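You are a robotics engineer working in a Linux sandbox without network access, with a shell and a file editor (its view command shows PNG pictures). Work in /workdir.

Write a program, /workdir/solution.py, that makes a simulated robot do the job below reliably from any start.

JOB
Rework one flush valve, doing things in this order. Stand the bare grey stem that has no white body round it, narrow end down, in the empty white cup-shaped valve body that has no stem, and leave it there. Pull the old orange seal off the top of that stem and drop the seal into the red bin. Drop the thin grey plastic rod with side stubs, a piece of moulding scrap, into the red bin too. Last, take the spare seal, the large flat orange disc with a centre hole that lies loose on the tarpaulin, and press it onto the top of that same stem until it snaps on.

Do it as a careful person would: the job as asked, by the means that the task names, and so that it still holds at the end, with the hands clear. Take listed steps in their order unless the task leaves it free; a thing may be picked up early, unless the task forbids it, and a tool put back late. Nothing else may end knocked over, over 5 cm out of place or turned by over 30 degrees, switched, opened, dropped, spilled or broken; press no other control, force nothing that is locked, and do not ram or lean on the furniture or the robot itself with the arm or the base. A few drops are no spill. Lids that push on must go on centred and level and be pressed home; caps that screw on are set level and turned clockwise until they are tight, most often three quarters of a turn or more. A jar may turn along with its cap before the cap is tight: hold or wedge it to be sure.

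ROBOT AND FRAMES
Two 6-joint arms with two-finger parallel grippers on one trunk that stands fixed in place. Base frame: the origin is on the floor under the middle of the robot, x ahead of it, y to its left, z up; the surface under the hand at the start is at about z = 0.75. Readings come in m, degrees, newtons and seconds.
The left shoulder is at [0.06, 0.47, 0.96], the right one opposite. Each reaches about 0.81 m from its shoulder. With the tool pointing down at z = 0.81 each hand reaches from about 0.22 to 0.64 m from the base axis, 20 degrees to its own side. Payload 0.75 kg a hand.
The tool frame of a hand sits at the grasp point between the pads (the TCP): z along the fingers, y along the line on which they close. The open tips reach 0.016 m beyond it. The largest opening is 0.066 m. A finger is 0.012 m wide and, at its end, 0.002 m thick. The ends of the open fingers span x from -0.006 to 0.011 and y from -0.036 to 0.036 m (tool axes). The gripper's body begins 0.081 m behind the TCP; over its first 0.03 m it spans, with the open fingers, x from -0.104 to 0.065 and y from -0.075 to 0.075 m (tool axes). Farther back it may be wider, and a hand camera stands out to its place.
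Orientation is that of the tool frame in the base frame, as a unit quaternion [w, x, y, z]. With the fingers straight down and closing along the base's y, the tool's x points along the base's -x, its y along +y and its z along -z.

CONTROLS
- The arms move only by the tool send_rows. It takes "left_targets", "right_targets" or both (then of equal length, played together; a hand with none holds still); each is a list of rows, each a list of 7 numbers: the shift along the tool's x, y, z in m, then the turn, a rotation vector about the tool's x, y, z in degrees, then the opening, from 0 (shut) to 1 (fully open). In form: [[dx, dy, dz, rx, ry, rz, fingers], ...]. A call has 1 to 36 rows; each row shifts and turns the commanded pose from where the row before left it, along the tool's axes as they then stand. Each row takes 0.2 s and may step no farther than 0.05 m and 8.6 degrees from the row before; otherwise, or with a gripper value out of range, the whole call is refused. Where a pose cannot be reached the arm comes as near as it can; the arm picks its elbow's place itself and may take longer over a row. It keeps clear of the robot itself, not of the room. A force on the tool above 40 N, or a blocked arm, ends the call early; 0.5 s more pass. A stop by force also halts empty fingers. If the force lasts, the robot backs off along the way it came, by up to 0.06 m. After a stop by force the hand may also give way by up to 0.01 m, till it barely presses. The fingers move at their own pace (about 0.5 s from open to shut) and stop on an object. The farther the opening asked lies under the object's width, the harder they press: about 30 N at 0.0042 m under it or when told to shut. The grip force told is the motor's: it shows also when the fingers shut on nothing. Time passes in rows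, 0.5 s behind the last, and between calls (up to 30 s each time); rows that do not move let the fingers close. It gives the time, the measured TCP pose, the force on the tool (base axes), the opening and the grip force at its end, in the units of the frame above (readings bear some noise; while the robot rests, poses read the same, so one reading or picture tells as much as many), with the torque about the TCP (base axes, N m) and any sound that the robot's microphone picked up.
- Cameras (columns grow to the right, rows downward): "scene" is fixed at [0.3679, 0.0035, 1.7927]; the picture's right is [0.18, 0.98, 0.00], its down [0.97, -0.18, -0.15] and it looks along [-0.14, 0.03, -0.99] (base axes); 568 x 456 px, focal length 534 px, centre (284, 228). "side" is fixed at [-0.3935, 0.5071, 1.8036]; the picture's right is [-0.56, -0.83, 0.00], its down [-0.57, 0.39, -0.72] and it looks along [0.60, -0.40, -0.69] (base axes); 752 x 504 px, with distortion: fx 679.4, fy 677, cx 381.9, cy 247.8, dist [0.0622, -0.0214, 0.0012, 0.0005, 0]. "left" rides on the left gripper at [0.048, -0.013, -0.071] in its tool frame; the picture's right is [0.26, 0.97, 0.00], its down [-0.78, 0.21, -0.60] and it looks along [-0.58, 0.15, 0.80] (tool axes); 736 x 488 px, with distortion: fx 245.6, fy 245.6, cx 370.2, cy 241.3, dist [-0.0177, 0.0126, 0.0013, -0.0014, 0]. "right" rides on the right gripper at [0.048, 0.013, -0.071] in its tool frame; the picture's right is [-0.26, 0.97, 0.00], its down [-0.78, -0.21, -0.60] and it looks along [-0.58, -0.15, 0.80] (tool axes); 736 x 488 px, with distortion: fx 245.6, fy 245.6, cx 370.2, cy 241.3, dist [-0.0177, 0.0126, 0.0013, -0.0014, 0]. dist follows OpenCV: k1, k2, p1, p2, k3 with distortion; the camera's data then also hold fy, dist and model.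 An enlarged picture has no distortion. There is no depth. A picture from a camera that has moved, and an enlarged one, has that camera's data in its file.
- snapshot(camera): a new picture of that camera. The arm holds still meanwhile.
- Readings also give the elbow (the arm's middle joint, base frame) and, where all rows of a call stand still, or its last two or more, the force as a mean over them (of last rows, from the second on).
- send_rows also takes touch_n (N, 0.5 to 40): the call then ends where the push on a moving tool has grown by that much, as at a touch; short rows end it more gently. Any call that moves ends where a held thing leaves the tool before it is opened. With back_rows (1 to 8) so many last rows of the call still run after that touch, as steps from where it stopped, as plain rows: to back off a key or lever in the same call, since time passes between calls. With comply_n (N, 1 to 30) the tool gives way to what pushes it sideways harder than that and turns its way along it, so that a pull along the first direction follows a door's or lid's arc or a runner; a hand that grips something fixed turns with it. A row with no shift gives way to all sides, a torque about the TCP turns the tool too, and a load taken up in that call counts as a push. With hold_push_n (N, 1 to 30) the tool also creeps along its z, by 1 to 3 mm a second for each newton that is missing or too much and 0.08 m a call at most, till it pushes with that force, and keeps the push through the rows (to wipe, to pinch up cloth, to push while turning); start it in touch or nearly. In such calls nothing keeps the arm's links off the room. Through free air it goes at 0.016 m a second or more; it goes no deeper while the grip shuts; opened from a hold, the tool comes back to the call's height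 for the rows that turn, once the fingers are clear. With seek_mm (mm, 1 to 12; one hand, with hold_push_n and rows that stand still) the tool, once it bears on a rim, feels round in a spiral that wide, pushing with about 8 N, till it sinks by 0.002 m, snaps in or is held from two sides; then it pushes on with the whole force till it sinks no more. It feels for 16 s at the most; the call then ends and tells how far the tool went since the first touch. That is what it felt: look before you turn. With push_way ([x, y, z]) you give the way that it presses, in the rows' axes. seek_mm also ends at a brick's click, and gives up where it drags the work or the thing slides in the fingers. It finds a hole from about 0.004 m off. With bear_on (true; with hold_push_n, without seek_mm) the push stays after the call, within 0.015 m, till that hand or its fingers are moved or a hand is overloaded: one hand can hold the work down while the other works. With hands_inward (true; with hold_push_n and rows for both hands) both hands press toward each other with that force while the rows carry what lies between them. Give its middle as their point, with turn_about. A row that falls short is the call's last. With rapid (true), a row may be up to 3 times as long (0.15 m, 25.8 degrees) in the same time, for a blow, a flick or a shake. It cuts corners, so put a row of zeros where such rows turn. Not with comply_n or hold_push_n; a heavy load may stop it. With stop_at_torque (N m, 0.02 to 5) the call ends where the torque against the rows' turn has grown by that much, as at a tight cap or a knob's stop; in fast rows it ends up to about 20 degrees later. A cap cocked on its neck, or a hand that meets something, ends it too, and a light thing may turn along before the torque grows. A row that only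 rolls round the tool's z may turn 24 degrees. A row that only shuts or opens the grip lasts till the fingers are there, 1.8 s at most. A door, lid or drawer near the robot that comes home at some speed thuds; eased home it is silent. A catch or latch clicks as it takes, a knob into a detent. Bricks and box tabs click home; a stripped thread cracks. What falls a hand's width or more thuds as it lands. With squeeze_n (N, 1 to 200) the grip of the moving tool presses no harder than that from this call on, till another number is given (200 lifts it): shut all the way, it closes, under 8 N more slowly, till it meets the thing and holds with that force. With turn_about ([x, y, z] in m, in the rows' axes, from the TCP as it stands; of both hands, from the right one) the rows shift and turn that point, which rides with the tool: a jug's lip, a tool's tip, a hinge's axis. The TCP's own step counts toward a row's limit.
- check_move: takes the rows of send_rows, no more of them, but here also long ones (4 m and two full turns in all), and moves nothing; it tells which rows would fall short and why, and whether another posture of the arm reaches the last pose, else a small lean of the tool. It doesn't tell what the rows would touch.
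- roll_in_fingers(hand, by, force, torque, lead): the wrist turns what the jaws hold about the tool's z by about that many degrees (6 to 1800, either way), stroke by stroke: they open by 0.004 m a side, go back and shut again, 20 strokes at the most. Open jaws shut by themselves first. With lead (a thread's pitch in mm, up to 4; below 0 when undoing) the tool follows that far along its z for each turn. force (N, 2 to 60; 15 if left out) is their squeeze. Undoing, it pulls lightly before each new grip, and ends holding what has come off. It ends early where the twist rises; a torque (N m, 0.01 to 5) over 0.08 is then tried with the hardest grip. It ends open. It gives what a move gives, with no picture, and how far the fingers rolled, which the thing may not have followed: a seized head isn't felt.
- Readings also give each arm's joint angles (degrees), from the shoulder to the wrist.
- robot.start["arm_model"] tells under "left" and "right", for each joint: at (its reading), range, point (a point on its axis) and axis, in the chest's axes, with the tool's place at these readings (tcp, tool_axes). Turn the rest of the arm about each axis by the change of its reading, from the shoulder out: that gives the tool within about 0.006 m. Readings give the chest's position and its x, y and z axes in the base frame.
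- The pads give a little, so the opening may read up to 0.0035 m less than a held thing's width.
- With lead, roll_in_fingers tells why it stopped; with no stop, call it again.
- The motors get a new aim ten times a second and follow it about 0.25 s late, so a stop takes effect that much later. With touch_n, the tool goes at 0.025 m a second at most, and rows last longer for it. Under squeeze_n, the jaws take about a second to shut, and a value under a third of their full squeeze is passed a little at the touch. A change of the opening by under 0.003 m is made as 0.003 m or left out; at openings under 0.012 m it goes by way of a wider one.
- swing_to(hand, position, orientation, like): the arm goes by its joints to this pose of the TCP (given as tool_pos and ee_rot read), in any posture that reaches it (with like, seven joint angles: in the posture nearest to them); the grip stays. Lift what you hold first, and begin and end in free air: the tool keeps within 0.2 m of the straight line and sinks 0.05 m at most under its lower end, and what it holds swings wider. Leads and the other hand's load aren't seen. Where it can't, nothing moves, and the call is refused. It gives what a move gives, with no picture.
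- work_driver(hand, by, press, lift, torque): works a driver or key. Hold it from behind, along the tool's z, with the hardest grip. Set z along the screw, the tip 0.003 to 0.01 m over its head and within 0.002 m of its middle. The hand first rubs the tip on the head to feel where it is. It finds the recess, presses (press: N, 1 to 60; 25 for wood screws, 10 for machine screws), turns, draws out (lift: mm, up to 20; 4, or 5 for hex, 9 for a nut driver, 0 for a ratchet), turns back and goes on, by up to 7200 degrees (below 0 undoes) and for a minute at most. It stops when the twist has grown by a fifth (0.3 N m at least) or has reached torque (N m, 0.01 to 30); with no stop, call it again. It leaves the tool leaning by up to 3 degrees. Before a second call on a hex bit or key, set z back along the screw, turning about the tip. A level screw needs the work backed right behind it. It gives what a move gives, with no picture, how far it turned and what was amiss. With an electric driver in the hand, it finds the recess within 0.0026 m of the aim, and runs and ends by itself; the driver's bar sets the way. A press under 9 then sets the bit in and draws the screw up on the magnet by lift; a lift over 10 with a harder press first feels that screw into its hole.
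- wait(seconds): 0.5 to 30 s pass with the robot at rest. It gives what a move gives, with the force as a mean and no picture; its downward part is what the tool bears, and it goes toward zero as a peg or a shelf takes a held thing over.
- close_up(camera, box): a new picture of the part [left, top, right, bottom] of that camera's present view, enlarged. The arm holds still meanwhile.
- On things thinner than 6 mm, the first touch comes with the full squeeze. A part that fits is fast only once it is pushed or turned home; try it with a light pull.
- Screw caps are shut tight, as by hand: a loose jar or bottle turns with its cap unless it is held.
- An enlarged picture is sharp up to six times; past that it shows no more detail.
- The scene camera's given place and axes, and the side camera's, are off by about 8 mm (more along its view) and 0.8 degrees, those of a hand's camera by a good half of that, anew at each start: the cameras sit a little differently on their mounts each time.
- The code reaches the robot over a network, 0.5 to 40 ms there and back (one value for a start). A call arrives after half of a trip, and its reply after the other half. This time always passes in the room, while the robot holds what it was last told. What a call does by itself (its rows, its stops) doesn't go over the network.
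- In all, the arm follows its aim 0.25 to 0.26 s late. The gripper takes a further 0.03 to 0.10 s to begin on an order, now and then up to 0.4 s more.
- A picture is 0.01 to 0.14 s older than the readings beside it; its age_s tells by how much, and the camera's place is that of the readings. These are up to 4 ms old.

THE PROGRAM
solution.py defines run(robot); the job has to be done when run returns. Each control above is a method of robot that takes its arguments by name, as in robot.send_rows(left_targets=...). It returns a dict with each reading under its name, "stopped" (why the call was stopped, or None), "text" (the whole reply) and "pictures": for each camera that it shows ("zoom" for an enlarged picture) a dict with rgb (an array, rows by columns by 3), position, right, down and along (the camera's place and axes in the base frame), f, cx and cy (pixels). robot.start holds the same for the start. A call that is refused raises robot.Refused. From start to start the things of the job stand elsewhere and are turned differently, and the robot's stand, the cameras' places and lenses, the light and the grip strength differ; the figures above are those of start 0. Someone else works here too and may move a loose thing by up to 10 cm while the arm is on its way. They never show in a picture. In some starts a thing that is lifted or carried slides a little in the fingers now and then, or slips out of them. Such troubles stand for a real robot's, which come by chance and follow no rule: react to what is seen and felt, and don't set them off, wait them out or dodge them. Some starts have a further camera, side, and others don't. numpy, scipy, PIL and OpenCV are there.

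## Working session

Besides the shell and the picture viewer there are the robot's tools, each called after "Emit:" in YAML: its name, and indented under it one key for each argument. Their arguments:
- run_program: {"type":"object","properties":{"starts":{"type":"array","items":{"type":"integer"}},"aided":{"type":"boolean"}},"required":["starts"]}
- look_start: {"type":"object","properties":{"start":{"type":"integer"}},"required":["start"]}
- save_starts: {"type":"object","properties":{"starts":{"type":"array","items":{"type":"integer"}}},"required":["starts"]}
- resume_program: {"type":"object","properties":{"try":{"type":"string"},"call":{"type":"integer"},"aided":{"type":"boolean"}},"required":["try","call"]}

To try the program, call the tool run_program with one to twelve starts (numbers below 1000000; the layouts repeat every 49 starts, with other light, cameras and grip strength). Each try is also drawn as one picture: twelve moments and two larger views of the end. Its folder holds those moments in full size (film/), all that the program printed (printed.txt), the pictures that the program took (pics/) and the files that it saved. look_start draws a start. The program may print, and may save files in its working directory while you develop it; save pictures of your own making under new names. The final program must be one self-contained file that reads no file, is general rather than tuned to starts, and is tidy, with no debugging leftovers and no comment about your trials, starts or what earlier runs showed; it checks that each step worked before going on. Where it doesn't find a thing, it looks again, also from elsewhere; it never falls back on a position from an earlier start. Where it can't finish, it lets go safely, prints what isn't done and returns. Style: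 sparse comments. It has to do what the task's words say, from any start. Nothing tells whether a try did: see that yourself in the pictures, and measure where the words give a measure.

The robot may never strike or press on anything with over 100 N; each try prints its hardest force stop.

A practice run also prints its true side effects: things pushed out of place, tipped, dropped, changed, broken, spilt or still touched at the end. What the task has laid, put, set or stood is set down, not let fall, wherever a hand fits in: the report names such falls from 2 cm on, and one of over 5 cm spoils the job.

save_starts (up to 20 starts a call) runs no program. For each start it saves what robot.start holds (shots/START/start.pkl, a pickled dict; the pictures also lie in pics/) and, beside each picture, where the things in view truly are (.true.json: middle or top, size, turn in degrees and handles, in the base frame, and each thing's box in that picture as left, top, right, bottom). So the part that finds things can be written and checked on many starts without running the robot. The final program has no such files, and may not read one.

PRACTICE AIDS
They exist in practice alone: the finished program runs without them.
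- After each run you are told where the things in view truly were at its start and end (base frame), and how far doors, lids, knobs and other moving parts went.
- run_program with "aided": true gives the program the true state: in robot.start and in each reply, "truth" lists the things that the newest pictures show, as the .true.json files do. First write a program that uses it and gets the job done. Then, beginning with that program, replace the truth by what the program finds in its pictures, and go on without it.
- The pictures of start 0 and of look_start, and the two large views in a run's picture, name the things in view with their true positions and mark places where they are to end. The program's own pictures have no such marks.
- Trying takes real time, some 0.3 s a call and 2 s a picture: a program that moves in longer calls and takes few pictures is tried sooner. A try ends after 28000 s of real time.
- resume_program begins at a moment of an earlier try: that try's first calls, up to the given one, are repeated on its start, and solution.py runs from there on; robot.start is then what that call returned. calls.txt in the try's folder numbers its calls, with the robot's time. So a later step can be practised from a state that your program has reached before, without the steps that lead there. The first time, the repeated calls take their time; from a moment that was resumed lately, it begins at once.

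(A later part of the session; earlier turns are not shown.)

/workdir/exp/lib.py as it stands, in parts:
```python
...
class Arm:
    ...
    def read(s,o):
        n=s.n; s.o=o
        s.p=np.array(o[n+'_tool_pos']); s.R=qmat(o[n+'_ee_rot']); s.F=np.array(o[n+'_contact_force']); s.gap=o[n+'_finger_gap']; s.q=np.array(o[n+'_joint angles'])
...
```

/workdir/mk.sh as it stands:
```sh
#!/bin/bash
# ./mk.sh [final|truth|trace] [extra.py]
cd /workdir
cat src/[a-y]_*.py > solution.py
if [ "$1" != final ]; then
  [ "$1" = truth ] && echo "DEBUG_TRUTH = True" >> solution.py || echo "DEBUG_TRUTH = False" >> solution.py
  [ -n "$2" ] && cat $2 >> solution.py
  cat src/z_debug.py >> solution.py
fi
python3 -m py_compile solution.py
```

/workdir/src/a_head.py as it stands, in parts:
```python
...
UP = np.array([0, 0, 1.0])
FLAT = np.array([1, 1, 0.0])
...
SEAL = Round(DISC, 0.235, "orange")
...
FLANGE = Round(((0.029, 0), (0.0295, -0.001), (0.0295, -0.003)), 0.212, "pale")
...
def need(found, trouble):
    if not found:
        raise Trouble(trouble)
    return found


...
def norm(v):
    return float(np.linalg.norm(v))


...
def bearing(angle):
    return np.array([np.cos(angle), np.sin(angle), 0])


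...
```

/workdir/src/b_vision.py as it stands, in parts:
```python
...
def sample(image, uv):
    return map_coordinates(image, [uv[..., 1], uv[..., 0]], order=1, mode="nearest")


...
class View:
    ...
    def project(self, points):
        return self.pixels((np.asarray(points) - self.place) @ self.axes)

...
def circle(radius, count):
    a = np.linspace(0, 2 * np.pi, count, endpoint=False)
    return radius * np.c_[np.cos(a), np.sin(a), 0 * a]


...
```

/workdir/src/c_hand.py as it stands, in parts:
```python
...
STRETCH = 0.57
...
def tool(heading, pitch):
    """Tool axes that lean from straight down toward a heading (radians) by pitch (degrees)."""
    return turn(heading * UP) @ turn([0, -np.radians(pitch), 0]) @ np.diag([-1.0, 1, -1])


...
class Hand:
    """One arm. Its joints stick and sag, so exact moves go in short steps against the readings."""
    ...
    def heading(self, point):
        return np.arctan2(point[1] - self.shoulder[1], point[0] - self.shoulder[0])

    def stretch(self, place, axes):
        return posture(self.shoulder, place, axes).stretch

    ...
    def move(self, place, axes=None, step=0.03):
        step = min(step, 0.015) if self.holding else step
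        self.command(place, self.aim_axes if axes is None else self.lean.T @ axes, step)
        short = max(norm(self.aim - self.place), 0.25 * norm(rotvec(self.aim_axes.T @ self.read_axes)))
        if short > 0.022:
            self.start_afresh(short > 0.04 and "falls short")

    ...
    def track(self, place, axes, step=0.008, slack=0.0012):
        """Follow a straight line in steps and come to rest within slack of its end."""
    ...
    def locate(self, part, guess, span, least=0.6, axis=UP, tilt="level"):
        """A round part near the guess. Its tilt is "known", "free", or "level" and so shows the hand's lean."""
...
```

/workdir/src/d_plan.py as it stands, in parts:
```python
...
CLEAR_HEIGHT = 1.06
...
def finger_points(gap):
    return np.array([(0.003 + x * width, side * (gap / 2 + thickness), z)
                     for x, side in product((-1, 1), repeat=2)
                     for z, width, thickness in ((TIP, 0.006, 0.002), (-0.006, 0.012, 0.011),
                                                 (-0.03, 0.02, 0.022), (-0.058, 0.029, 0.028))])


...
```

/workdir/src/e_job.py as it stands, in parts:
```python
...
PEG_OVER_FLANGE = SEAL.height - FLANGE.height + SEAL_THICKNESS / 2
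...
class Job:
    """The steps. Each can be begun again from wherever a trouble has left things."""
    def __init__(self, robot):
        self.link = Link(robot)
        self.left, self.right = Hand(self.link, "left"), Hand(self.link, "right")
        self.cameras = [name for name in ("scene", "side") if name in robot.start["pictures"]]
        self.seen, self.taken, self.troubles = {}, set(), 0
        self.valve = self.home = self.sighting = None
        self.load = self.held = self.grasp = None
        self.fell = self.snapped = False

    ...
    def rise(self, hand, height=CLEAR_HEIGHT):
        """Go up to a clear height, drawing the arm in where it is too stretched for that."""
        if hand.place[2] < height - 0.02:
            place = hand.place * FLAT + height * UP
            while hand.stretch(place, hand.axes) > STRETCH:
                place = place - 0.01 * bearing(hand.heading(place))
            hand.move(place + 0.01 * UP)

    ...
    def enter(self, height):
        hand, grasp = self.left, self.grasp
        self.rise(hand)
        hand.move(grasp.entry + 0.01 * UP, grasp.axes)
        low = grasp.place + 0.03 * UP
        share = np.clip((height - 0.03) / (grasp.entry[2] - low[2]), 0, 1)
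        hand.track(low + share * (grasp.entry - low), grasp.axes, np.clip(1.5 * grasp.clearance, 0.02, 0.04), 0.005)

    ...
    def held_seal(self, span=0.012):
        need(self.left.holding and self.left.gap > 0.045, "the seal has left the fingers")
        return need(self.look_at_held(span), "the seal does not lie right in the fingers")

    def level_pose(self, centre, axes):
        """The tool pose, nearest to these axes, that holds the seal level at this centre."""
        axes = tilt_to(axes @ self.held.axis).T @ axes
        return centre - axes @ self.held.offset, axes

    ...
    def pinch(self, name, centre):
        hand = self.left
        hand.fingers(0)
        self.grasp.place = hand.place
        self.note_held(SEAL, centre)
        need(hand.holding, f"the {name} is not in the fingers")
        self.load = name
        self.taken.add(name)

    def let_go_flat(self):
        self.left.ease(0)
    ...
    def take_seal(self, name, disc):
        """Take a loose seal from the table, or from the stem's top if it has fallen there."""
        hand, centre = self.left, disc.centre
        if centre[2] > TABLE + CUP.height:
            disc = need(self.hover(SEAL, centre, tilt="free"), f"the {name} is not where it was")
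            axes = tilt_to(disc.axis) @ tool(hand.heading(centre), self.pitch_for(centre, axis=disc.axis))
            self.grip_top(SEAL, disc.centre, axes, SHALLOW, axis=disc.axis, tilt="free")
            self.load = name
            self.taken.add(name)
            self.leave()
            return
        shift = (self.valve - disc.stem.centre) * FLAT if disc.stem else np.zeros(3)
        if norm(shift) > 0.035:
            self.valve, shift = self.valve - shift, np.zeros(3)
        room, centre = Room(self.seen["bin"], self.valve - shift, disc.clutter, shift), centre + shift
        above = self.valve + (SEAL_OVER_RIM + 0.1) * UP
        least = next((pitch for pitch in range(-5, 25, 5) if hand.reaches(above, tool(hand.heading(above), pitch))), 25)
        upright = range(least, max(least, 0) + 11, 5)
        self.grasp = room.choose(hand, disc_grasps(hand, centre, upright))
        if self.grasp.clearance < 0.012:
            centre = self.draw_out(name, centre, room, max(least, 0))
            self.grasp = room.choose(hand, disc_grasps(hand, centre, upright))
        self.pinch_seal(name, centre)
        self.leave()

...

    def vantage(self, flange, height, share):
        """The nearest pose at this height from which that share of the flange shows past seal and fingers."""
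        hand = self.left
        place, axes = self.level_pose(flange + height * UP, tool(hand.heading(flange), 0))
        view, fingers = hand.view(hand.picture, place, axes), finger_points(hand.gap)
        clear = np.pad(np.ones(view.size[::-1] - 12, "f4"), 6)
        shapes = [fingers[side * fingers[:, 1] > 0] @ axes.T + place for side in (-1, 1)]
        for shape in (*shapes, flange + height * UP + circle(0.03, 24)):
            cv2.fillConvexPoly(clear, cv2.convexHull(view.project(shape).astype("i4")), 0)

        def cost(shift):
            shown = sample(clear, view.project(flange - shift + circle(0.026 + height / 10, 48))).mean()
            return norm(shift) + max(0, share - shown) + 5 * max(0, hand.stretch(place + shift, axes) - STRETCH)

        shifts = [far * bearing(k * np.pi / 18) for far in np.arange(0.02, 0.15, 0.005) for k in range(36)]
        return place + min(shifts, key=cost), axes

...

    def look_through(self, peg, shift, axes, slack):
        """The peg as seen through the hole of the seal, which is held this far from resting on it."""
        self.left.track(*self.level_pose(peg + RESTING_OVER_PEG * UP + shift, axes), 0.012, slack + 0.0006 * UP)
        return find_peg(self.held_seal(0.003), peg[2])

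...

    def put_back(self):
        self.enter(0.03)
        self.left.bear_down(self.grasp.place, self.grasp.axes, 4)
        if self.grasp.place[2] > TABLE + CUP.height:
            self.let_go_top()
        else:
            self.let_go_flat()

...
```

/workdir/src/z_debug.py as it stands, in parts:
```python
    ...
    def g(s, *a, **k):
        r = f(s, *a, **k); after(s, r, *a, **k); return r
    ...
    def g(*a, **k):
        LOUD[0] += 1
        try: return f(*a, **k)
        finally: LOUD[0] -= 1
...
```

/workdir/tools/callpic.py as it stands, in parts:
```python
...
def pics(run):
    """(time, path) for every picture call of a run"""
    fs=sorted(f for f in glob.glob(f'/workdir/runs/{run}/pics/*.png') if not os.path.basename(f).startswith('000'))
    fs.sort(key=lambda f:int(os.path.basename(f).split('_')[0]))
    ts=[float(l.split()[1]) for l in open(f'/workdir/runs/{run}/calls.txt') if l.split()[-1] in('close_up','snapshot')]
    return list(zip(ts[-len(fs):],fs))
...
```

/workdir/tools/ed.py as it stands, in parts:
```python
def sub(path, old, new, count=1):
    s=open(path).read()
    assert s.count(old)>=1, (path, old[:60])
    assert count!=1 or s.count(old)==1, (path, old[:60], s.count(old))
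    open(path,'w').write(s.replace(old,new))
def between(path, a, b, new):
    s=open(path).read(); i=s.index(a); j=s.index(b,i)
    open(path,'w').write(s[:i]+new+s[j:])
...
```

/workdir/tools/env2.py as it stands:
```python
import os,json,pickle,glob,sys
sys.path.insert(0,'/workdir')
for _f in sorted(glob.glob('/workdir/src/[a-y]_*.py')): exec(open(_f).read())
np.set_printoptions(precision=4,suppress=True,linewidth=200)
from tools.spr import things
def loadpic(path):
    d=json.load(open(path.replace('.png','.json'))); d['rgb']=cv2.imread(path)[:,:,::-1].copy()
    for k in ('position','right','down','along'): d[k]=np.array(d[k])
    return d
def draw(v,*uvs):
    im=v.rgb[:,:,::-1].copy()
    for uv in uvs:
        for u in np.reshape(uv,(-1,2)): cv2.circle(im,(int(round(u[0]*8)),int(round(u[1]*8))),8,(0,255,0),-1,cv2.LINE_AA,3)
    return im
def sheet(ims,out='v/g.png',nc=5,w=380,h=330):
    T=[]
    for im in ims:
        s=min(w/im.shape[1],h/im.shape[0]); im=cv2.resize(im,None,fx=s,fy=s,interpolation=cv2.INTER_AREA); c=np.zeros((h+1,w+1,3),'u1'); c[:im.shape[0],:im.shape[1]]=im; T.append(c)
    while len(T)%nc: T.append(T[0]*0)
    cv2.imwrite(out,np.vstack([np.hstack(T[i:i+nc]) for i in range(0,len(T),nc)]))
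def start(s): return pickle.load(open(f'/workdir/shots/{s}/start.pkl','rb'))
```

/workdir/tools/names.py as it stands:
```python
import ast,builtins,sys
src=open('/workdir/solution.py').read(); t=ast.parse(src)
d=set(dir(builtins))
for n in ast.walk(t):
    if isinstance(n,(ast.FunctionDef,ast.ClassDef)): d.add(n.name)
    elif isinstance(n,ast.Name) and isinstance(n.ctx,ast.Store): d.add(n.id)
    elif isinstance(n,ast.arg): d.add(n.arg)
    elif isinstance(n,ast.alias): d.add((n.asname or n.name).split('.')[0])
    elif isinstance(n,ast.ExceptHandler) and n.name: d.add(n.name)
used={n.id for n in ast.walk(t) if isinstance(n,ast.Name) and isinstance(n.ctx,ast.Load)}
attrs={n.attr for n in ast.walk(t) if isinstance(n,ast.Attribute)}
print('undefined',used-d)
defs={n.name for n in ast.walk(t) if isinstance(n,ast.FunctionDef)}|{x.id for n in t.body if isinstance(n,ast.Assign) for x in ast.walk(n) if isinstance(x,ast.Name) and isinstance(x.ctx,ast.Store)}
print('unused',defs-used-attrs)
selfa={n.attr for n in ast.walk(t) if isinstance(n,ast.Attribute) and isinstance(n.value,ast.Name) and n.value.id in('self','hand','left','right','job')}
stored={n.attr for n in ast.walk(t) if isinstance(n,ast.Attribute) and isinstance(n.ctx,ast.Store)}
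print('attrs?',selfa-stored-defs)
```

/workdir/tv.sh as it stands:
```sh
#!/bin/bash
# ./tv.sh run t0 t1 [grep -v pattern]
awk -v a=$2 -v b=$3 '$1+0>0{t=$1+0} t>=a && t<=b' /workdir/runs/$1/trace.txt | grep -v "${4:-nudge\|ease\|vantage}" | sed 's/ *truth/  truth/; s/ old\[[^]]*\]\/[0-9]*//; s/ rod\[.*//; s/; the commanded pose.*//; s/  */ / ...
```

```bash
cd /workdir && ./tv.sh 074_start1236 1010 1075 "nudge\|ease" | cut -c1-130 | head -60; python3 - <<E
from tools.env2 import *
from tools.callpic import pics,near
r='074_start1236'
P=[(t,f) for t,f in pics(r) if 1026<t<1062 and 'zoom' in f]
print([t for t,f in P])
sheet([cv2.imread(f) for t,f in P],'v/g.png',nc=4,w=400,h=330)
E
```

```text
1013.9 L track [0.3482 0.2168 1.0127] err [ 0.2 -0.3 -0.6] off [-3. 1.4 8.1] F [ 10.7 -10.6 1.4]
1013.9 L locate SEAL [0.3475 0.2174 0.9963] d [-0. -0. 0.] n [0.2 0.1] fit 0.89
 peg [-0.5 5.3 -8.2]
1014.9 L track [0.3472 0.2233 1.0102] err [-0.1 -0.4 0.6] off [-2.9 1.8 7.5] F [ 12.5 -12. 3.7]
1014.9 L locate SEAL [0.3462 0.2238 0.995 ] d [ 0. 0. -0.] n [0.2 0. ] fit 0.90
 peg [ 1.5 -7.4 -6.8]
1021.6 L bear at [ 0.5 0.2 -0. ] free 4 F [ 1.7 -1.4 10.5] off [-2.3 -0.1 -5.9]
1021.6 L locate SEAL [0.347 0.2243 0.9904] d [ 0. -0. 0.] n [-0.3 0.5] fit 0.91
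 peg [ 1.1 -6.9 -2.2]
1024.8 TEXT call 1313 stopped in row 1 (left hand): the held thing left the tool
Trouble: the left arm was stopped: stopped in row 1 (left hand): the held thing left the tool
1027.5 L fingers 1 0.066 [0.3498 0.2169 1.062 ] F [-2. 1.1 -7.2]
1027.5 L recovered at call 1315 load None
1029.0 L glance spare[0.3462 0.2153 0.986 ]
1031.0 L locate SEAL [0.3443 0.2159 0.9866] d [-1.9 0.6 0.6] n [ 4.4 -11.7] fit 1.00
1032.0 L locate SEAL [0.3434 0.2145 0.9859] d [-0.9 -1.4 -0.7] n [ 4.7 -20.3] fit 1.00
1034.9 L track [0.343 0.208 1.0356] err [-0.6 -0.4 -0.3] off [ 0.9 -0.5 -7.2] F [ 1.4 -0.9 7. ]
1034.9 L locate SEAL [0.3449 0.214 0.9867] d [ 1.4 -0.4 0.8] n [ -3.1 -22.5] fit 0.88
1036.6 L track [0.3457 0.2096 1.0135] err [-0.7 -0.2 -1.1] off [ 0.6 0.5 -6.7] F [-2.9 2.1 1.4]
1036.6 L locate SEAL [0.3457 0.214 0.987 ] d [ 0.8 -0.1 0.3] n [-10.2 -19.7] fit 0.87
1038.8 L track [0.3475 0.2113 0.9949] err [-0.2 0.5 -0.7] off [ 0.3 0.1 -7.4] F [ 1.2 -1.8 6.5]
1040.3 L fingers 0 0.0559 [0.3478 0.2118 0.9932] F [-1.8 0.5 4.3]
1044.8 L track [0.3478 0.2118 1.0232] err [ 0.4 -1.7 -0.6] off [-0.2 0.6 8.1] F [ 5.6 -6.9 -1.8]
1046.4 L track [0.3478 0.2118 1.0432] err [ 0.5 -0.1 -1. ] off [-0.4 1. 11.7] F [-1. -0.4 -9.3]
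1047.5 L locate SEAL [0.3449 0.2107 1.0769] d [-1.5 -2.4 1.1] n [-17.9 -12.1] fit 0.93
1047.5 L vantage [ 18.8 -51.7 95. ]
1049.2 L locate FLANGE [0.349 0.2164 0.9611] d [ 2.8 1.1 -1.9] n [0.7 1.3] fit 0.88
1049.2 L locate SEAL [0.3634 0.1652 1.0607] d [0.1 0. 0.4] n [ 0.3 -2.2] fit 0.93
1049.2 L vantage [ 0. -55. 50.]
1052.2 L track [0.3538 0.1628 1.0143] err [-0.5 0.8 1.7] off [-2.9 -0.9 7.8] F [ 16.7 -12.4 4. ]
1052.2 L locate FLANGE [0.3505 0.2168 0.961 ] d [ 1.5 0.4 -0.2] n [0.3 0. ] fit 0.80
1052.2 L vantage [ 10.3 -28.2 42. ]
1054.5 L track [0.3656 0.19 1.0061] err [-0.5 -1. -0.3] off [-0.8 1.8 8.5] F [ 17.1 -12.8 4.5]
1054.5 L locate FLANGE [0.35 0.222 0.9617] d [-0.5 5.2 0.7] n [0. 0.] fit 0.69
1057.6 TEXT call 1356 heard: thud
1057.6 L track [0.3544 0.2239 0.9983] err [-0.5 -0.3 0.4] off [-1.2 2.8 7.2] F [ 15.8 -10.4 3.6]
1057.6 L locate SEAL [0.3491 0.2222 0.9953] d [-0. 0. -0.3] n [-0.7 0.5] fit 0.92
 peg [-1.6 3.1 -8.9]
1064.4 L track [0.3518 0.227 0.996 ] err [ 0.3 -0.5 0.1] off [-0.8 0.3 -5.6] F [-2.4 0.8 3.5]
1064.4 L locate SEAL [0.3473 0.2251 0.9927] d [0. 0. 0.] n [-0.3 0.4] fit 0.88
 peg [-2.5 4. -6.3]
Trouble: nothing was felt under the hand.
[1031.0, 1032.0, 1034.9, 1036.6, 1047.5, 1049.2, 1049.3, 1052.2, 1054.6, 1057.6]
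```

```bash
cd /workdir && mkdir -p old/src_074b && cp src/*.py old/src_074b/ && python3 - <<'E'
from tools.ed import *
between(J,"    def vantage(","    def look_through(",'''    def vantage(self, flange, height):
        """A pose at this height from which the flange shows past seal and fingers, with the seal clear of the cup."""
        hand = self.left
        place, axes = self.level_pose(flange + height * UP, tool(hand.heading(flange), 0))
        view, fingers = hand.view(hand.picture, place, axes), finger_points(hand.gap)
        clear = np.pad(np.ones(view.size[::-1] - 12, "f4"), 6)
        shapes = [fingers[side * fingers[:, 1] > 0] @ axes.T + place for side in (-1, 1)]
        for shape in (*shapes, flange + height * UP + circle(0.03, 24)):
            cv2.fillConvexPoly(clear, cv2.convexHull(view.project(shape).astype("i4")), 0)

        def cost(shift):
            hidden = 1 - sample(clear, view.project(flange - shift + circle(0.026 + height / 10, 48))).mean()
            way = norm((place + shift - hand.place) * FLAT)
            return norm(shift) + way / 4 + hidden + 5 * max(0, hand.stretch(place + shift, axes) - STRETCH)

        shifts = [far * bearing(k * np.pi / 18) for far in np.arange(0.08, 0.15, 0.005) for k in range(36)]
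        return place + min(shifts, key=cost), axes

    def approach_peg(self):
        """Look twice at the bare stem from beside it, then bring the seal over its peg."""
        hand, flange = self.left, self.valve + self.over_rim
        self.rise(hand, CLEAR_HEIGHT + 0.02)
        self.held_seal()
        hand.move(*self.vantage(flange, 0.095))
        flange = need(hand.locate(FLANGE, flange, 0.04, 0.5), "the stem is not where it was").centre
        self.held_seal()
        place, axes = self.vantage(flange, 0.055)
        hand.track(place, axes, 0.02, 0.003)
        found = hand.locate(FLANGE, flange, 0.012, 0.65) or hand.locate(FLANGE, flange, 0.012, 0.45, tilt="known")
        flange = need(found, "the stem has moved").centre
        hand.track(*self.level_pose(flange + 0.055 * UP, axes), 0.02, 0.004)
        self.valve = flange - self.over_rim
        return flange + PEG_OVER_FLANGE * UP

''')
sub(J,"upright = range(least, max(least, 0) + 11, 5)","upright = range(least, max(least, 10) + 1, 5)")
sub(J,'''        self.seen, self.taken, self.troubles = {}, set(), 0
''','''        self.seen, self.taken, self.troubles = {}, {}, 0
''')
E
cat tools/ed.py; grep -n "taken" src/*.py
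```

```text
def sub(path, old, new, count=1):
    s=open(path).read()
    assert s.count(old)>=1, (path, old[:60])
    assert count!=1 or s.count(old)==1, (path, old[:60], s.count(old))
    open(path,'w').write(s.replace(old,new))
def between(path, a, b, new):
    s=open(path).read(); i=s.index(a); j=s.index(b,i)
    open(path,'w').write(s[:i]+new+s[j:])
A,V,H,P,J,Z=['/workdir/src/'+n+'.py' for n in ('a_head','b_vision','c_hand','d_plan','e_job','z_debug')]
src/b_vision.py:99:    """Points that fill the white things lying round a place, taken to be about as high as they are wide."""
src/d_plan.py:113:    """The shortest clear shift that brings a gripped seal to where it can be taken with this pitch."""
src/e_job.py:22:        self.seen, self.taken, self.troubles = {}, {}, 0
src/e_job.py:30:        return FLANGE if "old seal" in self.taken and not self.snapped else SEAL
src/e_job.py:91:        fallen = name in self.taken
src/e_job.py:375:        if "old seal" in self.taken:
src/e_job.py:400:                self.taken.add(self.load)
src/e_job.py:464:        self.taken.add(name)
src/e_job.py:514:            self.taken.add(name)
src/z_debug.py:103:        vars(job).update(d); job.taken = set(job.taken); job.fell = getattr(job, 'fell', False); job.held and setattr(job.held, 'part', globals()[getattr(job.held, 'part', 'SEAL')]); CAMS[:] = job.cameras
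```

```bash
cd /workdir && diff old/src_074b/e_job.py src/e_job.py | head -90
```

```text
22c22
<         self.seen, self.taken, self.troubles = {}, set(), 0
---
>         self.seen, self.taken, self.troubles = {}, {}, 0
523c523
<         upright = range(least, max(least, 0) + 11, 5)
---
>         upright = range(least, max(least, 10) + 1, 5)
564,565c564,565
<     def vantage(self, flange, height, share):
<         """The nearest pose at this height from which that share of the flange shows past seal and fingers."""
---
>     def vantage(self, flange, height):
>         """A pose at this height from which the flange shows past seal and fingers, with the seal clear of the cup."""
575,576c575,577
<             shown = sample(clear, view.project(flange - shift + circle(0.026 + height / 10, 48))).mean()
<             return norm(shift) + max(0, share - shown) + 5 * max(0, hand.stretch(place + shift, axes) - STRETCH)
---
>             hidden = 1 - sample(clear, view.project(flange - shift + circle(0.026 + height / 10, 48))).mean()
>             way = norm((place + shift - hand.place) * FLAT)
>             return norm(shift) + way / 4 + hidden + 5 * max(0, hand.stretch(place + shift, axes) - STRETCH)
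578c579
<         shifts = [far * bearing(k * np.pi / 18) for far in np.arange(0.02, 0.15, 0.005) for k in range(36)]
---
>         shifts = [far * bearing(k * np.pi / 18) for far in np.arange(0.08, 0.15, 0.005) for k in range(36)]
582c583
<         """Look at the bare stem past the held seal, from nearer each time."""
---
>         """Look twice at the bare stem from beside it, then bring the seal over its peg."""
586c587
<         hand.move(*self.vantage(flange, 0.095, 0.9))
---
>         hand.move(*self.vantage(flange, 0.095))
589,594c590,594
<         for height, share in ((0.05, 0.85), (0.042, 0.62)):
<             hand.track(*self.vantage(flange, height, share), 0.02, 0.003)
<             found = share > 0.8 and hand.locate(FLANGE, flange, 0.012, 0.65)
<             found = found or hand.locate(FLANGE, flange, 0.012, 0.55 * share, tilt="known")
<             need(found or share < 0.8, "the stem has moved")
<             flange = found.centre if found else flange
---
>         place, axes = self.vantage(flange, 0.055)
>         hand.track(place, axes, 0.02, 0.003)
>         found = hand.locate(FLANGE, flange, 0.012, 0.65) or hand.locate(FLANGE, flange, 0.012, 0.45, tilt="known")
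>         flange = need(found, "the stem has moved").centre
>         hand.track(*self.level_pose(flange + 0.055 * UP, axes), 0.02, 0.004)
```

```bash
cd /workdir && python3 - <<'E'
from tools.ed import *
sub(J,'''        self.seen, self.taken, self.troubles = {}, {}, 0
''','''        self.seen, self.taken, self.pickups, self.troubles = {}, set(), {}, 0
''')
sub(J,'''        self.load = name
        self.taken.add(name)

    def let_go_flat''','''        self.load, self.pickups[name] = name, self.grasp
        self.taken.add(name)

    def let_go_flat''')
sub(J,'''    def put_back(self):
        self.enter(0.03)
''','''    def put_back(self):
        """Set the load down where it last lay on the table, or else where it was taken."""
        self.grasp = self.pickups.get(self.load, self.grasp)
        self.enter(0.03)
''')
sub(Z,"job.fell = getattr(job, 'fell', False);","job.fell = getattr(job, 'fell', False); job.pickups = getattr(job, 'pickups', {});")
E
./mk.sh trace && python3 tools/names.py; python3 - <<'E'
import re,pickle,zlib,base64,glob
exec(open('/workdir/tools/env2.py').read())
for r in ('074_start1231','074_start1241','074_start1236','074_start1200','074_start1218','074_start1233'):
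    g={}; exec(open(f'/workdir/runs/{r}/state_bin_sprue.txt').read(),g)
    d=pickle.loads(zlib.decompress(base64.b64decode(g['RESUME'][2])))
    job=Job.__new__(Job); link=SimpleNamespace(readings=dict(d.pop('readings')))
    h=Hand.__new__(Hand); vars(h).update(d['left'],link=link); d['left']=h; vars(job).update(d)
    link.readings['left_finger_gap']=0.056
    sp=np.array([0.5,0.22,1.08]); link.readings['left_tool_pos']=sp
    for pitch in (0,10):
        ax=tool(0,pitch); job.held=SimpleNamespace(part=SEAL,offset=np.array([0.003,0,0.0145]),axis=ax.T@UP)
        fl=job.valve+job.over_rim
        out=[]
        for hh in (0.095,0.055):
            p,a=job.vantage(fl,hh); sh=p+a@job.held.offset-fl
            view=h.view(h.picture,p,a); fingers=finger_points(.056); clear=np.pad(np.ones(view.size[::-1]-12,'f4'),6)
            for shape in [fingers[s*fingers[:,1]>0]@a.T+p for s in(-1,1)]+[fl+sh+circle(.03,24)]: cv2.fillConvexPoly(clear,cv2.convexHull(view.project(shape).astype('i4')),0)
            out.append((np.round(sh*1e3).tolist(),round(float(sample(clear,view.project(fl+circle(.0295,48))).mean()),2),view.project(fl).round().tolist()))
        print(r,fl[:2].round(2),pitch,*out)
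E
```

```text
undefined {'RESUME'}
unused {'__getattr__'}
attrs? set()
074_start1231 [0.35 0.22] 0 ([51.0, 61.0, 95.0], 1.0, [251.0, 105.0]) ([-14.0, -79.0, 55.0], 1.0, [528.0, 110.0])
074_start1231 [0.35 0.22] 10 ([40.0, 69.0, 95.0], 1.0, [254.0, 101.0]) ([-27.0, -75.0, 55.0], 1.0, [540.0, 124.0])
074_start1241 [0.45 0.21] 0 ([40.0, 69.0, 95.0], 1.0, [259.0, 121.0]) ([51.0, 61.0, 55.0], 1.0, [231.0, 108.0])
074_start1241 [0.45 0.21] 10 ([40.0, 69.0, 95.0], 1.0, [259.0, 94.0]) ([40.0, 69.0, 55.0], 1.0, [231.0, 117.0])
074_start1236 [0.35 0.21] 0 ([55.0, 65.0, 95.0], 1.0, [240.0, 103.0]) ([-14.0, -79.0, 55.0], 1.0, [524.0, 108.0])
074_start1236 [0.35 0.21] 10 ([40.0, 69.0, 95.0], 1.0, [251.0, 100.0]) ([-27.0, -75.0, 55.0], 1.0, [537.0, 121.0])
074_start1200 [0.41 0.27] 0 ([14.0, -79.0, 95.0], 1.0, [482.0, 92.0]) ([14.0, -79.0, 55.0], 1.0, [510.0, 100.0])
074_start1200 [0.41 0.27] 10 ([0.0, -80.0, 95.0], 1.0, [502.0, 89.0]) ([0.0, -80.0, 55.0], 1.0, [528.0, 112.0])
074_start1218 [0.36 0.22] 0 ([61.0, 51.0, 95.0], 1.0, [252.0, 87.0]) ([61.0, 51.0, 55.0], 1.0, [222.0, 95.0])
074_start1218 [0.36 0.22] 10 ([40.0, 69.0, 95.0], 1.0, [252.0, 106.0]) ([51.0, 61.0, 55.0], 1.0, [219.0, 104.0])
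074_start1233 [0.45 0.21] 0 ([40.0, 69.0, 95.0], 1.0, [257.0, 116.0]) ([51.0, 61.0, 55.0], 1.0, [227.0, 102.0])
074_start1233 [0.45 0.21] 10 ([40.0, 69.0, 95.0], 1.0, [256.0, 88.0]) ([40.0, 69.0, 55.0], 1.0, [226.0, 111.0])
```

```bash
cd /workdir && python3 - <<'E'
from tools.ed import *
sub(J,'''            hidden = 1 - sample(clear, view.project(flange - shift + circle(0.026 + height / 10, 48))).mean()
            way = norm((place + shift - hand.place) * FLAT)
            return norm(shift) + way / 4 + hidden + 5 * max(0, hand.stretch(place + shift, axes) - STRETCH)
''','''            shown = sample(clear, view.project(flange - shift + circle(0.026 + height / 10, 48))).mean()
            way = norm(shift) + norm((place + shift - hand.place) * FLAT) / 2
            return way + max(0, 0.92 - shown) + 5 * max(0, hand.stretch(place + shift, axes) - STRETCH)
''')
E
./mk.sh trace; python3 - <<'E'
import re,pickle,zlib,base64,glob
exec(open('/workdir/tools/env2.py').read())
for r in ('074_start1231','074_start1241','074_start1236','074_start1200','074_start1218','074_start1233'):
    g={}; exec(open(f'/workdir/runs/{r}/state_bin_sprue.txt').read(),g)
    d=pickle.loads(zlib.decompress(base64.b64decode(g['RESUME'][2])))
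    job=Job.__new__(Job); link=SimpleNamespace(readings=dict(d.pop('readings')))
    h=Hand.__new__(Hand); vars(h).update(d['left'],link=link); d['left']=h; vars(job).update(d)
    link.readings['left_finger_gap']=0.056
    for pitch in (0,10):
        link.readings['left_tool_pos']=np.array([0.5,0.22,1.08])
        ax=tool(0,pitch); job.held=SimpleNamespace(part=SEAL,offset=np.array([0.003,0,0.0145]),axis=ax.T@UP)
        fl=job.valve+job.over_rim
        out=[]
        for hh in (0.095,0.055):
            p,a=job.vantage(fl,hh); sh=p+a@job.held.offset-fl; link.readings['left_tool_pos']=p
            view=h.view(h.picture,p,a); fingers=finger_points(.056); clear=np.pad(np.ones(view.size[::-1]-12,'f4'),6)
            for shape in [fingers[s*fingers[:,1]>0]@a.T+p for s in(-1,1)]+[fl+sh+circle(.03,24)]: cv2.fillConvexPoly(clear,cv2.convexHull(view.project(shape).astype('i4')),0)
            out.append((np.round(sh*1e3).tolist(),round(float(sample(clear,view.project(fl+circle(.0295,48))).mean()),2),round(h.stretch(p,a),3)))
        print(r,fl[:2].round(2),pitch,*out)
E
grep "== bin_sprue" runs/074_start1236/trace.txt runs/074_start1234/trace.txt runs/065_start1204/trace.txt runs/074_start1231/trace.txt runs/074_start1241/trace.txt
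```

```text
074_start1231 [0.35 0.22] 0 ([51.0, 61.0, 95.0], 1.0, 0.503) ([-14.0, -79.0, 55.0], 1.0, 0.513)
074_start1231 [0.35 0.22] 10 ([40.0, 69.0, 95.0], 1.0, 0.463) ([51.0, 61.0, 55.0], 1.0, 0.448)
074_start1241 [0.45 0.21] 0 ([40.0, 69.0, 95.0], 1.0, 0.57) ([51.0, 61.0, 55.0], 1.0, 0.561)
074_start1241 [0.45 0.21] 10 ([40.0, 69.0, 95.0], 1.0, 0.538) ([40.0, 69.0, 55.0], 1.0, 0.516)
074_start1236 [0.35 0.21] 0 ([51.0, 61.0, 95.0], 1.0, 0.506) ([-14.0, -79.0, 55.0], 1.0, 0.515)
074_start1236 [0.35 0.21] 10 ([40.0, 69.0, 95.0], 1.0, 0.465) ([51.0, 61.0, 55.0], 1.0, 0.451)
074_start1200 [0.41 0.27] 0 ([14.0, -79.0, 95.0], 1.0, 0.554) ([14.0, -79.0, 55.0], 1.0, 0.532)
074_start1200 [0.41 0.27] 10 ([0.0, -80.0, 95.0], 1.0, 0.514) ([0.0, -80.0, 55.0], 1.0, 0.491)
074_start1218 [0.36 0.22] 0 ([61.0, 51.0, 95.0], 1.0, 0.521) ([61.0, 51.0, 55.0], 1.0, 0.498)
074_start1218 [0.36 0.22] 10 ([51.0, 61.0, 95.0], 1.0, 0.48) ([51.0, 61.0, 55.0], 1.0, 0.456)
074_start1233 [0.45 0.21] 0 ([40.0, 69.0, 95.0], 1.0, 0.564) ([51.0, 61.0, 55.0], 1.0, 0.555)
074_start1233 [0.45 0.21] 10 ([40.0, 69.0, 95.0], 1.0, 0.533) ([40.0, 69.0, 55.0], 1.0, 0.51)
runs/074_start1236/trace.txt:== bin_sprue done at call 343, 299 s
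runs/074_start1234/trace.txt:== bin_sprue done at call 335, 296 s
runs/065_start1204/trace.txt:== bin_sprue done at call 348, 311 s
runs/074_start1231/trace.txt:== bin_sprue done at call 317, 281 s
runs/074_start1241/trace.txt:== bin_sprue done at call 384, 344 s
```

```bash
cd /workdir && sed -i 's/max(0, 0.92 - shown)/max(0, 0.85 - shown)/' src/e_job.py && ./mk.sh trace runs/074_start1236/state_bin_sprue.txt && echo ok
```

```text
ok
```

Emit:
resume_program:
  try: "074_start1236"
  call: 343

```text
start 1236: the program ran to its end; ended at 388 s after 116 calls; force stops 0; side effects: none; picture: runs/075_start1236/film.png
truly, at the start (base frame, m): pull-out valve stem middle [0.43, 0.08, 0.869], turned -90.0 degrees; take-apart flush valve middle [0.35, 0.22, 0.809], turned -90.0 degrees; orange seal middle [0.43, 0.08, 0.985], turned -90.0 degrees; reject bin middle [0.32, -0.17, 0.812], turned 0.0 degrees; plastic sprue middle [0.363, 0.109, 0.753], turned -80.0 degrees; rubber washer middle [0.527, -0.113, 0.79], turned 25.0 degrees; rubber washer middle [0.507, -0.136, 0.778], turned 122.0 degrees; rubber washer middle [0.538, -0.105, 0.789], turned 144.0 degrees; spare seal middle [0.5, 0.2, 0.752], turned -90.0 degrees; rubber washer middle [0.514, -0.142, 0.778], turned 87.0 degrees; rubber washer middle [0.521, -0.152, 0.779], turned 82.0 degrees; rubber washer middle [0.527, -0.161, 0.779], turned -179.0 degrees; rubber washer middle [0.536, -0.173, 0.778], turned -121.0 degrees; rubber washer middle [0.589, -0.134, 0.806], turned -51.0 degrees; rubber washer middle [0.562, -0.139, 0.774], turned -118.0 degrees; rubber washer middle [0.548, -0.183, 0.776], turned -64.0 degrees
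truly, at the end (base frame, m): pull-out valve stem middle [0.352, 0.23, 0.869], turned -84.0 degrees; take-apart flush valve middle [0.352, 0.229, 0.809], turned -95.0 degrees; orange seal middle [0.316, -0.14, 0.756], turned -107.0 degrees; reject bin middle [0.32, -0.17, 0.812], turned 0.0 degrees; plastic sprue middle [0.326, -0.177, 0.76], turned -65.0 degrees; spare seal middle [0.352, 0.23, 0.985], turned -144.0 degrees; finished flush valve middle [0.428, 0.627, 0.809], turned -170.0 degrees; valve stem middle [0.423, 0.621, 0.807], slid to 0.0015 (shut 0.0, open -0.032); rubber washer middle [0.43, 0.744, 0.87], turned -111.0 degrees; valve base middle [0.433, 0.742, 0.872], turned -111.0 degrees; valve base middle [0.547, -0.347, 0.784], turned 131.0 degrees
truly, parts that move: valve stem slides from 0 (shut) to -32 (open) mm: 1.5 at the start, 0.4 to 1.5 on the way, 1.5 at the end
Done.
Done.
```

```bash
cd /workdir && ./tv.sh 075_start1236 320 400 "nudge\|ease" | cut -c1-125
```

```text
 323.5 L bear at [ 0.1 -0.6 -0.2] free 4.6 F [-13.3 9. 12.5] off [ -2.4 13. -25.6]
 329.3 L fingers 0 0.0562 [0.4984 0.199 0.7657] F [-0.6 0.4 -1.4]
 333.6 L track [0.4984 0.199 0.7957] err [2. 0. 1.8] off [5.8 5.5 3. ] F [13.7 -8.2 -6.9]
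 341.6 L track [0.4813 0.2366 1.04 ] err [ 1.1 -0.6 1.5] off [ 0.7 -0.4 5.1] F [-2.6 1.2 -9. ]
 343.0 L locate SEAL [0.4587 0.2518 1.0743] d [-1.4 2.3 -0.4] n [-1.7 0.8] fit 0.90
 343.0 L vantage [69.3 40. 95. ]
 345.4 L locate FLANGE [0.3444 0.2174 0.9644] d [-7.5 2.5 0.9] n [-1.7 -0.6] fit 0.95
 345.4 L locate SEAL [0.4218 0.2566 1.0606] d [ 0.1 -0.1 0.2] n [2.9 3.4] fit 0.94
 345.4 L vantage [72.8 61.1 55. ]
 348.4 L track [0.4169 0.2783 1.0342] err [-0.5 -1.5 0.3] off [ 0. 0.6 -2.3] F [ 17. -10.5 6.2]
 348.4 L locate FLANGE [0.3456 0.2173 0.9661] d [ 1.1 -0.1 1.7] n [ 0.4 -1. ] fit 0.96
 353.0 L track [0.3453 0.2171 1.0359] err [ 0.8 -0.7 -0.3] off [-1.6 0.1 -5.7] F [ 13.6 -10.5 4. ]
 357.5 L track [0.3481 0.2159 1.0139] err [ 0.6 -0.1 0.2] off [ 3.9 -1.2 -14.7] F [-12.5 11.5 -6.7]
 357.5 L locate SEAL [0.349 0.2159 0.9993] d [-0. -0. -0.] n [-0.1 0.2] fit 0.90
 peg [-1.7 -0.3 -8.4]
 358.5 L track [0.3499 0.2142 1.0139] err [-0.4 1. 0.4] off [ 4.3 -2.2 -15. ] F [-12.4 10.8 -7.5]
 358.5 L locate SEAL [0.3497 0.2153 0.9995] d [ 0. -0. 0.] n [-0. 0.2] fit 0.91
 peg [-2.2 0.3 -8.6]
 363.0 L track [0.3473 0.2155 1.0119] err [ 0. -0.5 0.2] off [ 3.6 -1.9 -7.6] F [-2.9 3.9 -6.3]
 363.0 L locate SEAL [0.3475 0.2152 0.9973] d [ 0. 0. -0.] n [ 0.2 -0.2] fit 0.91
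 peg [-0.4 0.3 -6.4]
 368.3 L bear at [ 0.9 -1.2 -3.6] free 4 F [ 11.7 -10.4 10.4] off [ -0.2 1.3 -13.8]
 368.3 L locate SEAL [0.3482 0.2141 0.9895] d [-0. -0. 0.] n [-0.7 0.5] fit 0.90
 miss [-1.3 -0.3 0. ]
 371.2 L track [0.3498 0.2141 1.0103] err [0.1 0.2 0.9] off [ 3.4 -1.2 -14.3] F [-10.9 11.5 -6.6]
 371.2 L locate SEAL [0.3501 0.2145 0.9964] d [ 0. -0. -0.] n [-0.1 0. ] fit 0.92
 peg [-1.2 0.7 -9.1]
 372.9 L track [0.3492 0.2151 1.0083] err [ 0.1 -0.4 -0. ] off [ 2.1 1. -17. ] F [ 3. -3.6 6. ]
 372.9 L locate SEAL [0.3495 0.2149 0.9935] d [-0. 0. 0.] n [ 0. -0.] fit 0.89
 peg [-0.6 0. -6.3]
 377.5 L bear at [ 0.5 -0.6 -4. ] free 6.0 F [ 3.9 -5.2 12.5] off [ 1.6 1.7 -21. ]
 377.5 L locate SEAL [0.35 0.2143 0.9855] d [-0. -0. -0.] n [-0.4 0.4] fit 0.91
 sunk
 378.2 TEXT call 446 heard: snap
 380.5 L fingers 1 0.066 [0.3482 0.2152 1.0001] F [-3.8 3.1 0. ]
 380.5 L locate SEAL [0.3478 0.2213 0.9851] d [-0.6 5.9 -0.2] n [0. 0.] fit 0.78
 384.3 L track [0.3501 0.2131 1.0349] err [ 0.6 0.2 -0.1] off [ 3. -2.2 -9.7] F [-6.8 6.9 -9.5]
 384.3 L let go
 386.3 L locate SEAL [0.3523 0.2267 0.9856] d [ 6.8 9.4 -3.5] n [0.9 2.3] fit 1.00
 386.3 L locate CUP [0.3523 0.2265 0.8709] d [-0. -0.2 2.3] n [0. 0.] fit 0.52
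== fit_spare done at call 458, 386 s
Done.
```

```bash
cd /workdir && python3 - <<E
from tools.env2 import *
from tools.callpic import pics,near
r='075_start1236'
P=[(t,f) for t,f in pics(r) if 355<t<390 and 'zoom' in f]
print([t for t,f in P])
sheet([cv2.imread(f) for t,f in P],'v/g.png',nc=4,w=400,h=330)
E
./tv.sh 075_start1236 377 381 "xxx" | cut -c1-125
```

```text
[357.5, 358.5, 363.0, 368.3, 371.2, 372.9, 377.5, 380.5, 386.3, 386.4]
 377.5 L bear at [ 0.5 -0.6 -4. ] free 6.0 F [ 3.9 -5.2 12.5] off [ 1.6 1.7 -21. ]
 377.5 L locate SEAL [0.35 0.2143 0.9855] d [-0. -0. -0.] n [-0.4 0.4] fit 0.91
 sunk
 378.2 TEXT call 446 heard: snap
 378.2 L nudge [-0. -0. -2.] at [350. 213.7 999.8] F [ 5.6 -7.4 18.5]
 378.9 L ease [0.3483 0.2149 1.0001] F [-4.9 5.8 -1.4]
 378.9 L ease [0.3483 0.2149 1.0001] F [-4.9 5.8 -1.4]
 380.5 L fingers 1 0.066 [0.3482 0.2152 1.0001] F [-3.8 3.1 0. ]
 380.5 L locate SEAL [0.3478 0.2213 0.9851] d [-0.6 5.9 -0.2] n [0. 0.] fit 0.78
```

View /workdir/v/g.png

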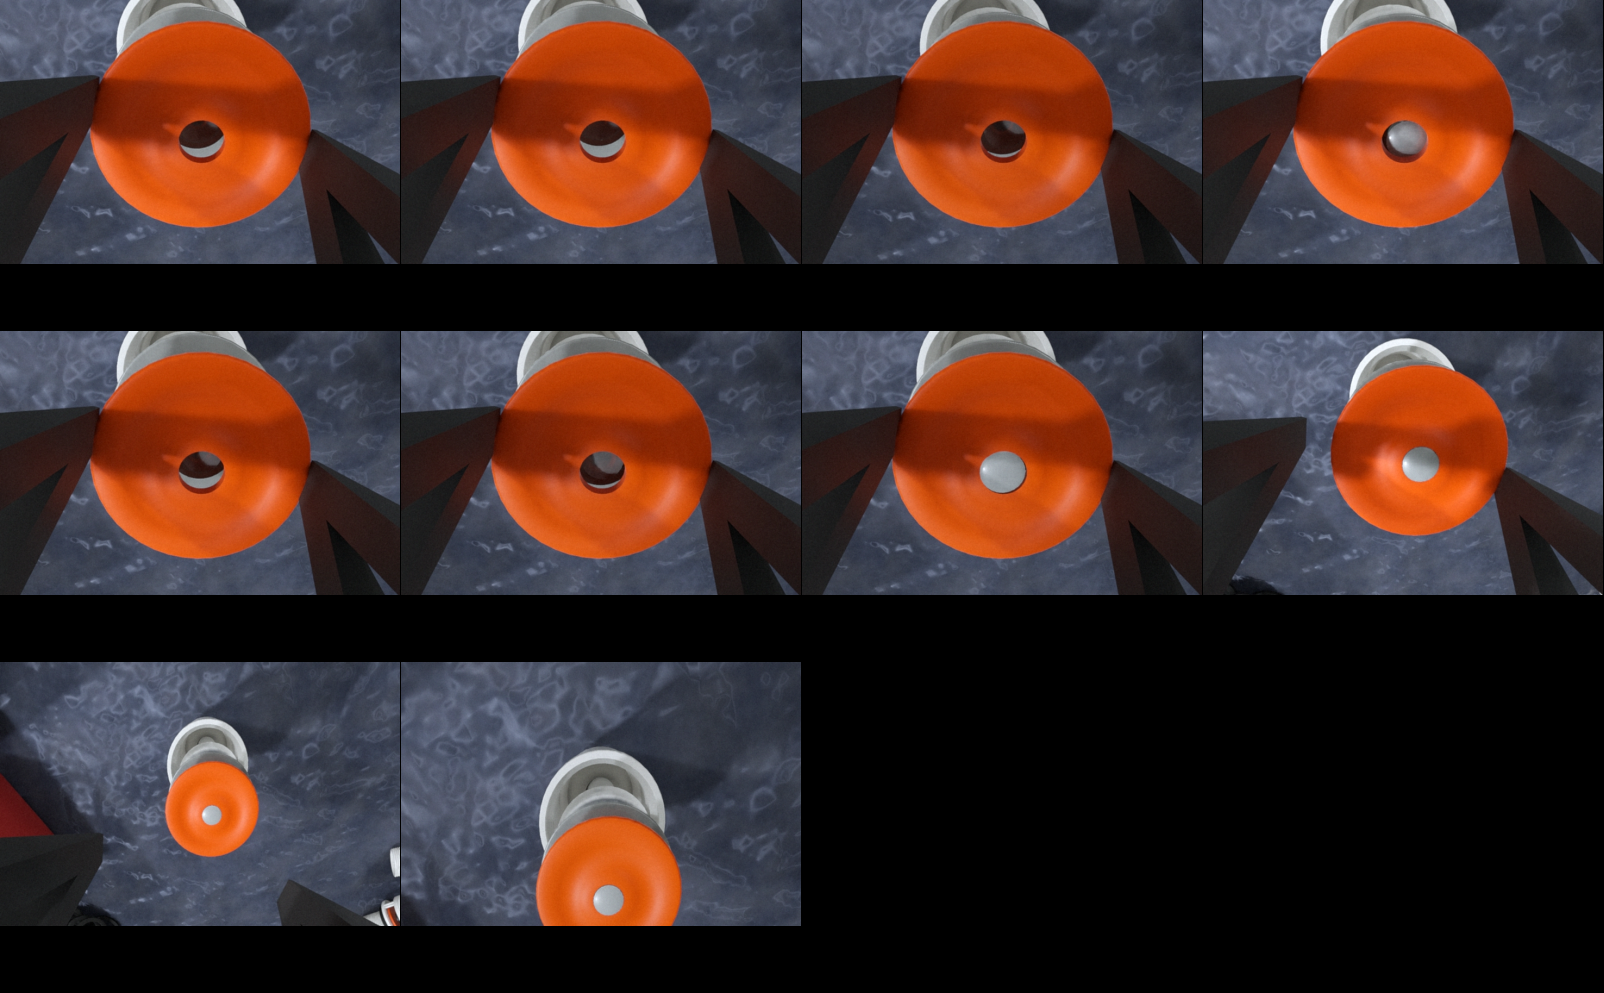

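```bash
cd /workdir && python3 - <<'E'
from tools.ed import *
sub(J,'''        flange = need(found, "the stem has moved").centre
        hand.track(*self.level_pose''','''        flange = need(found, "the stem has moved").centre * FLAT + (self.valve + self.over_rim)[2] * UP
        hand.track(*self.level_pose''')
E
./mk.sh trace && echo ok
```

```text
ok
```

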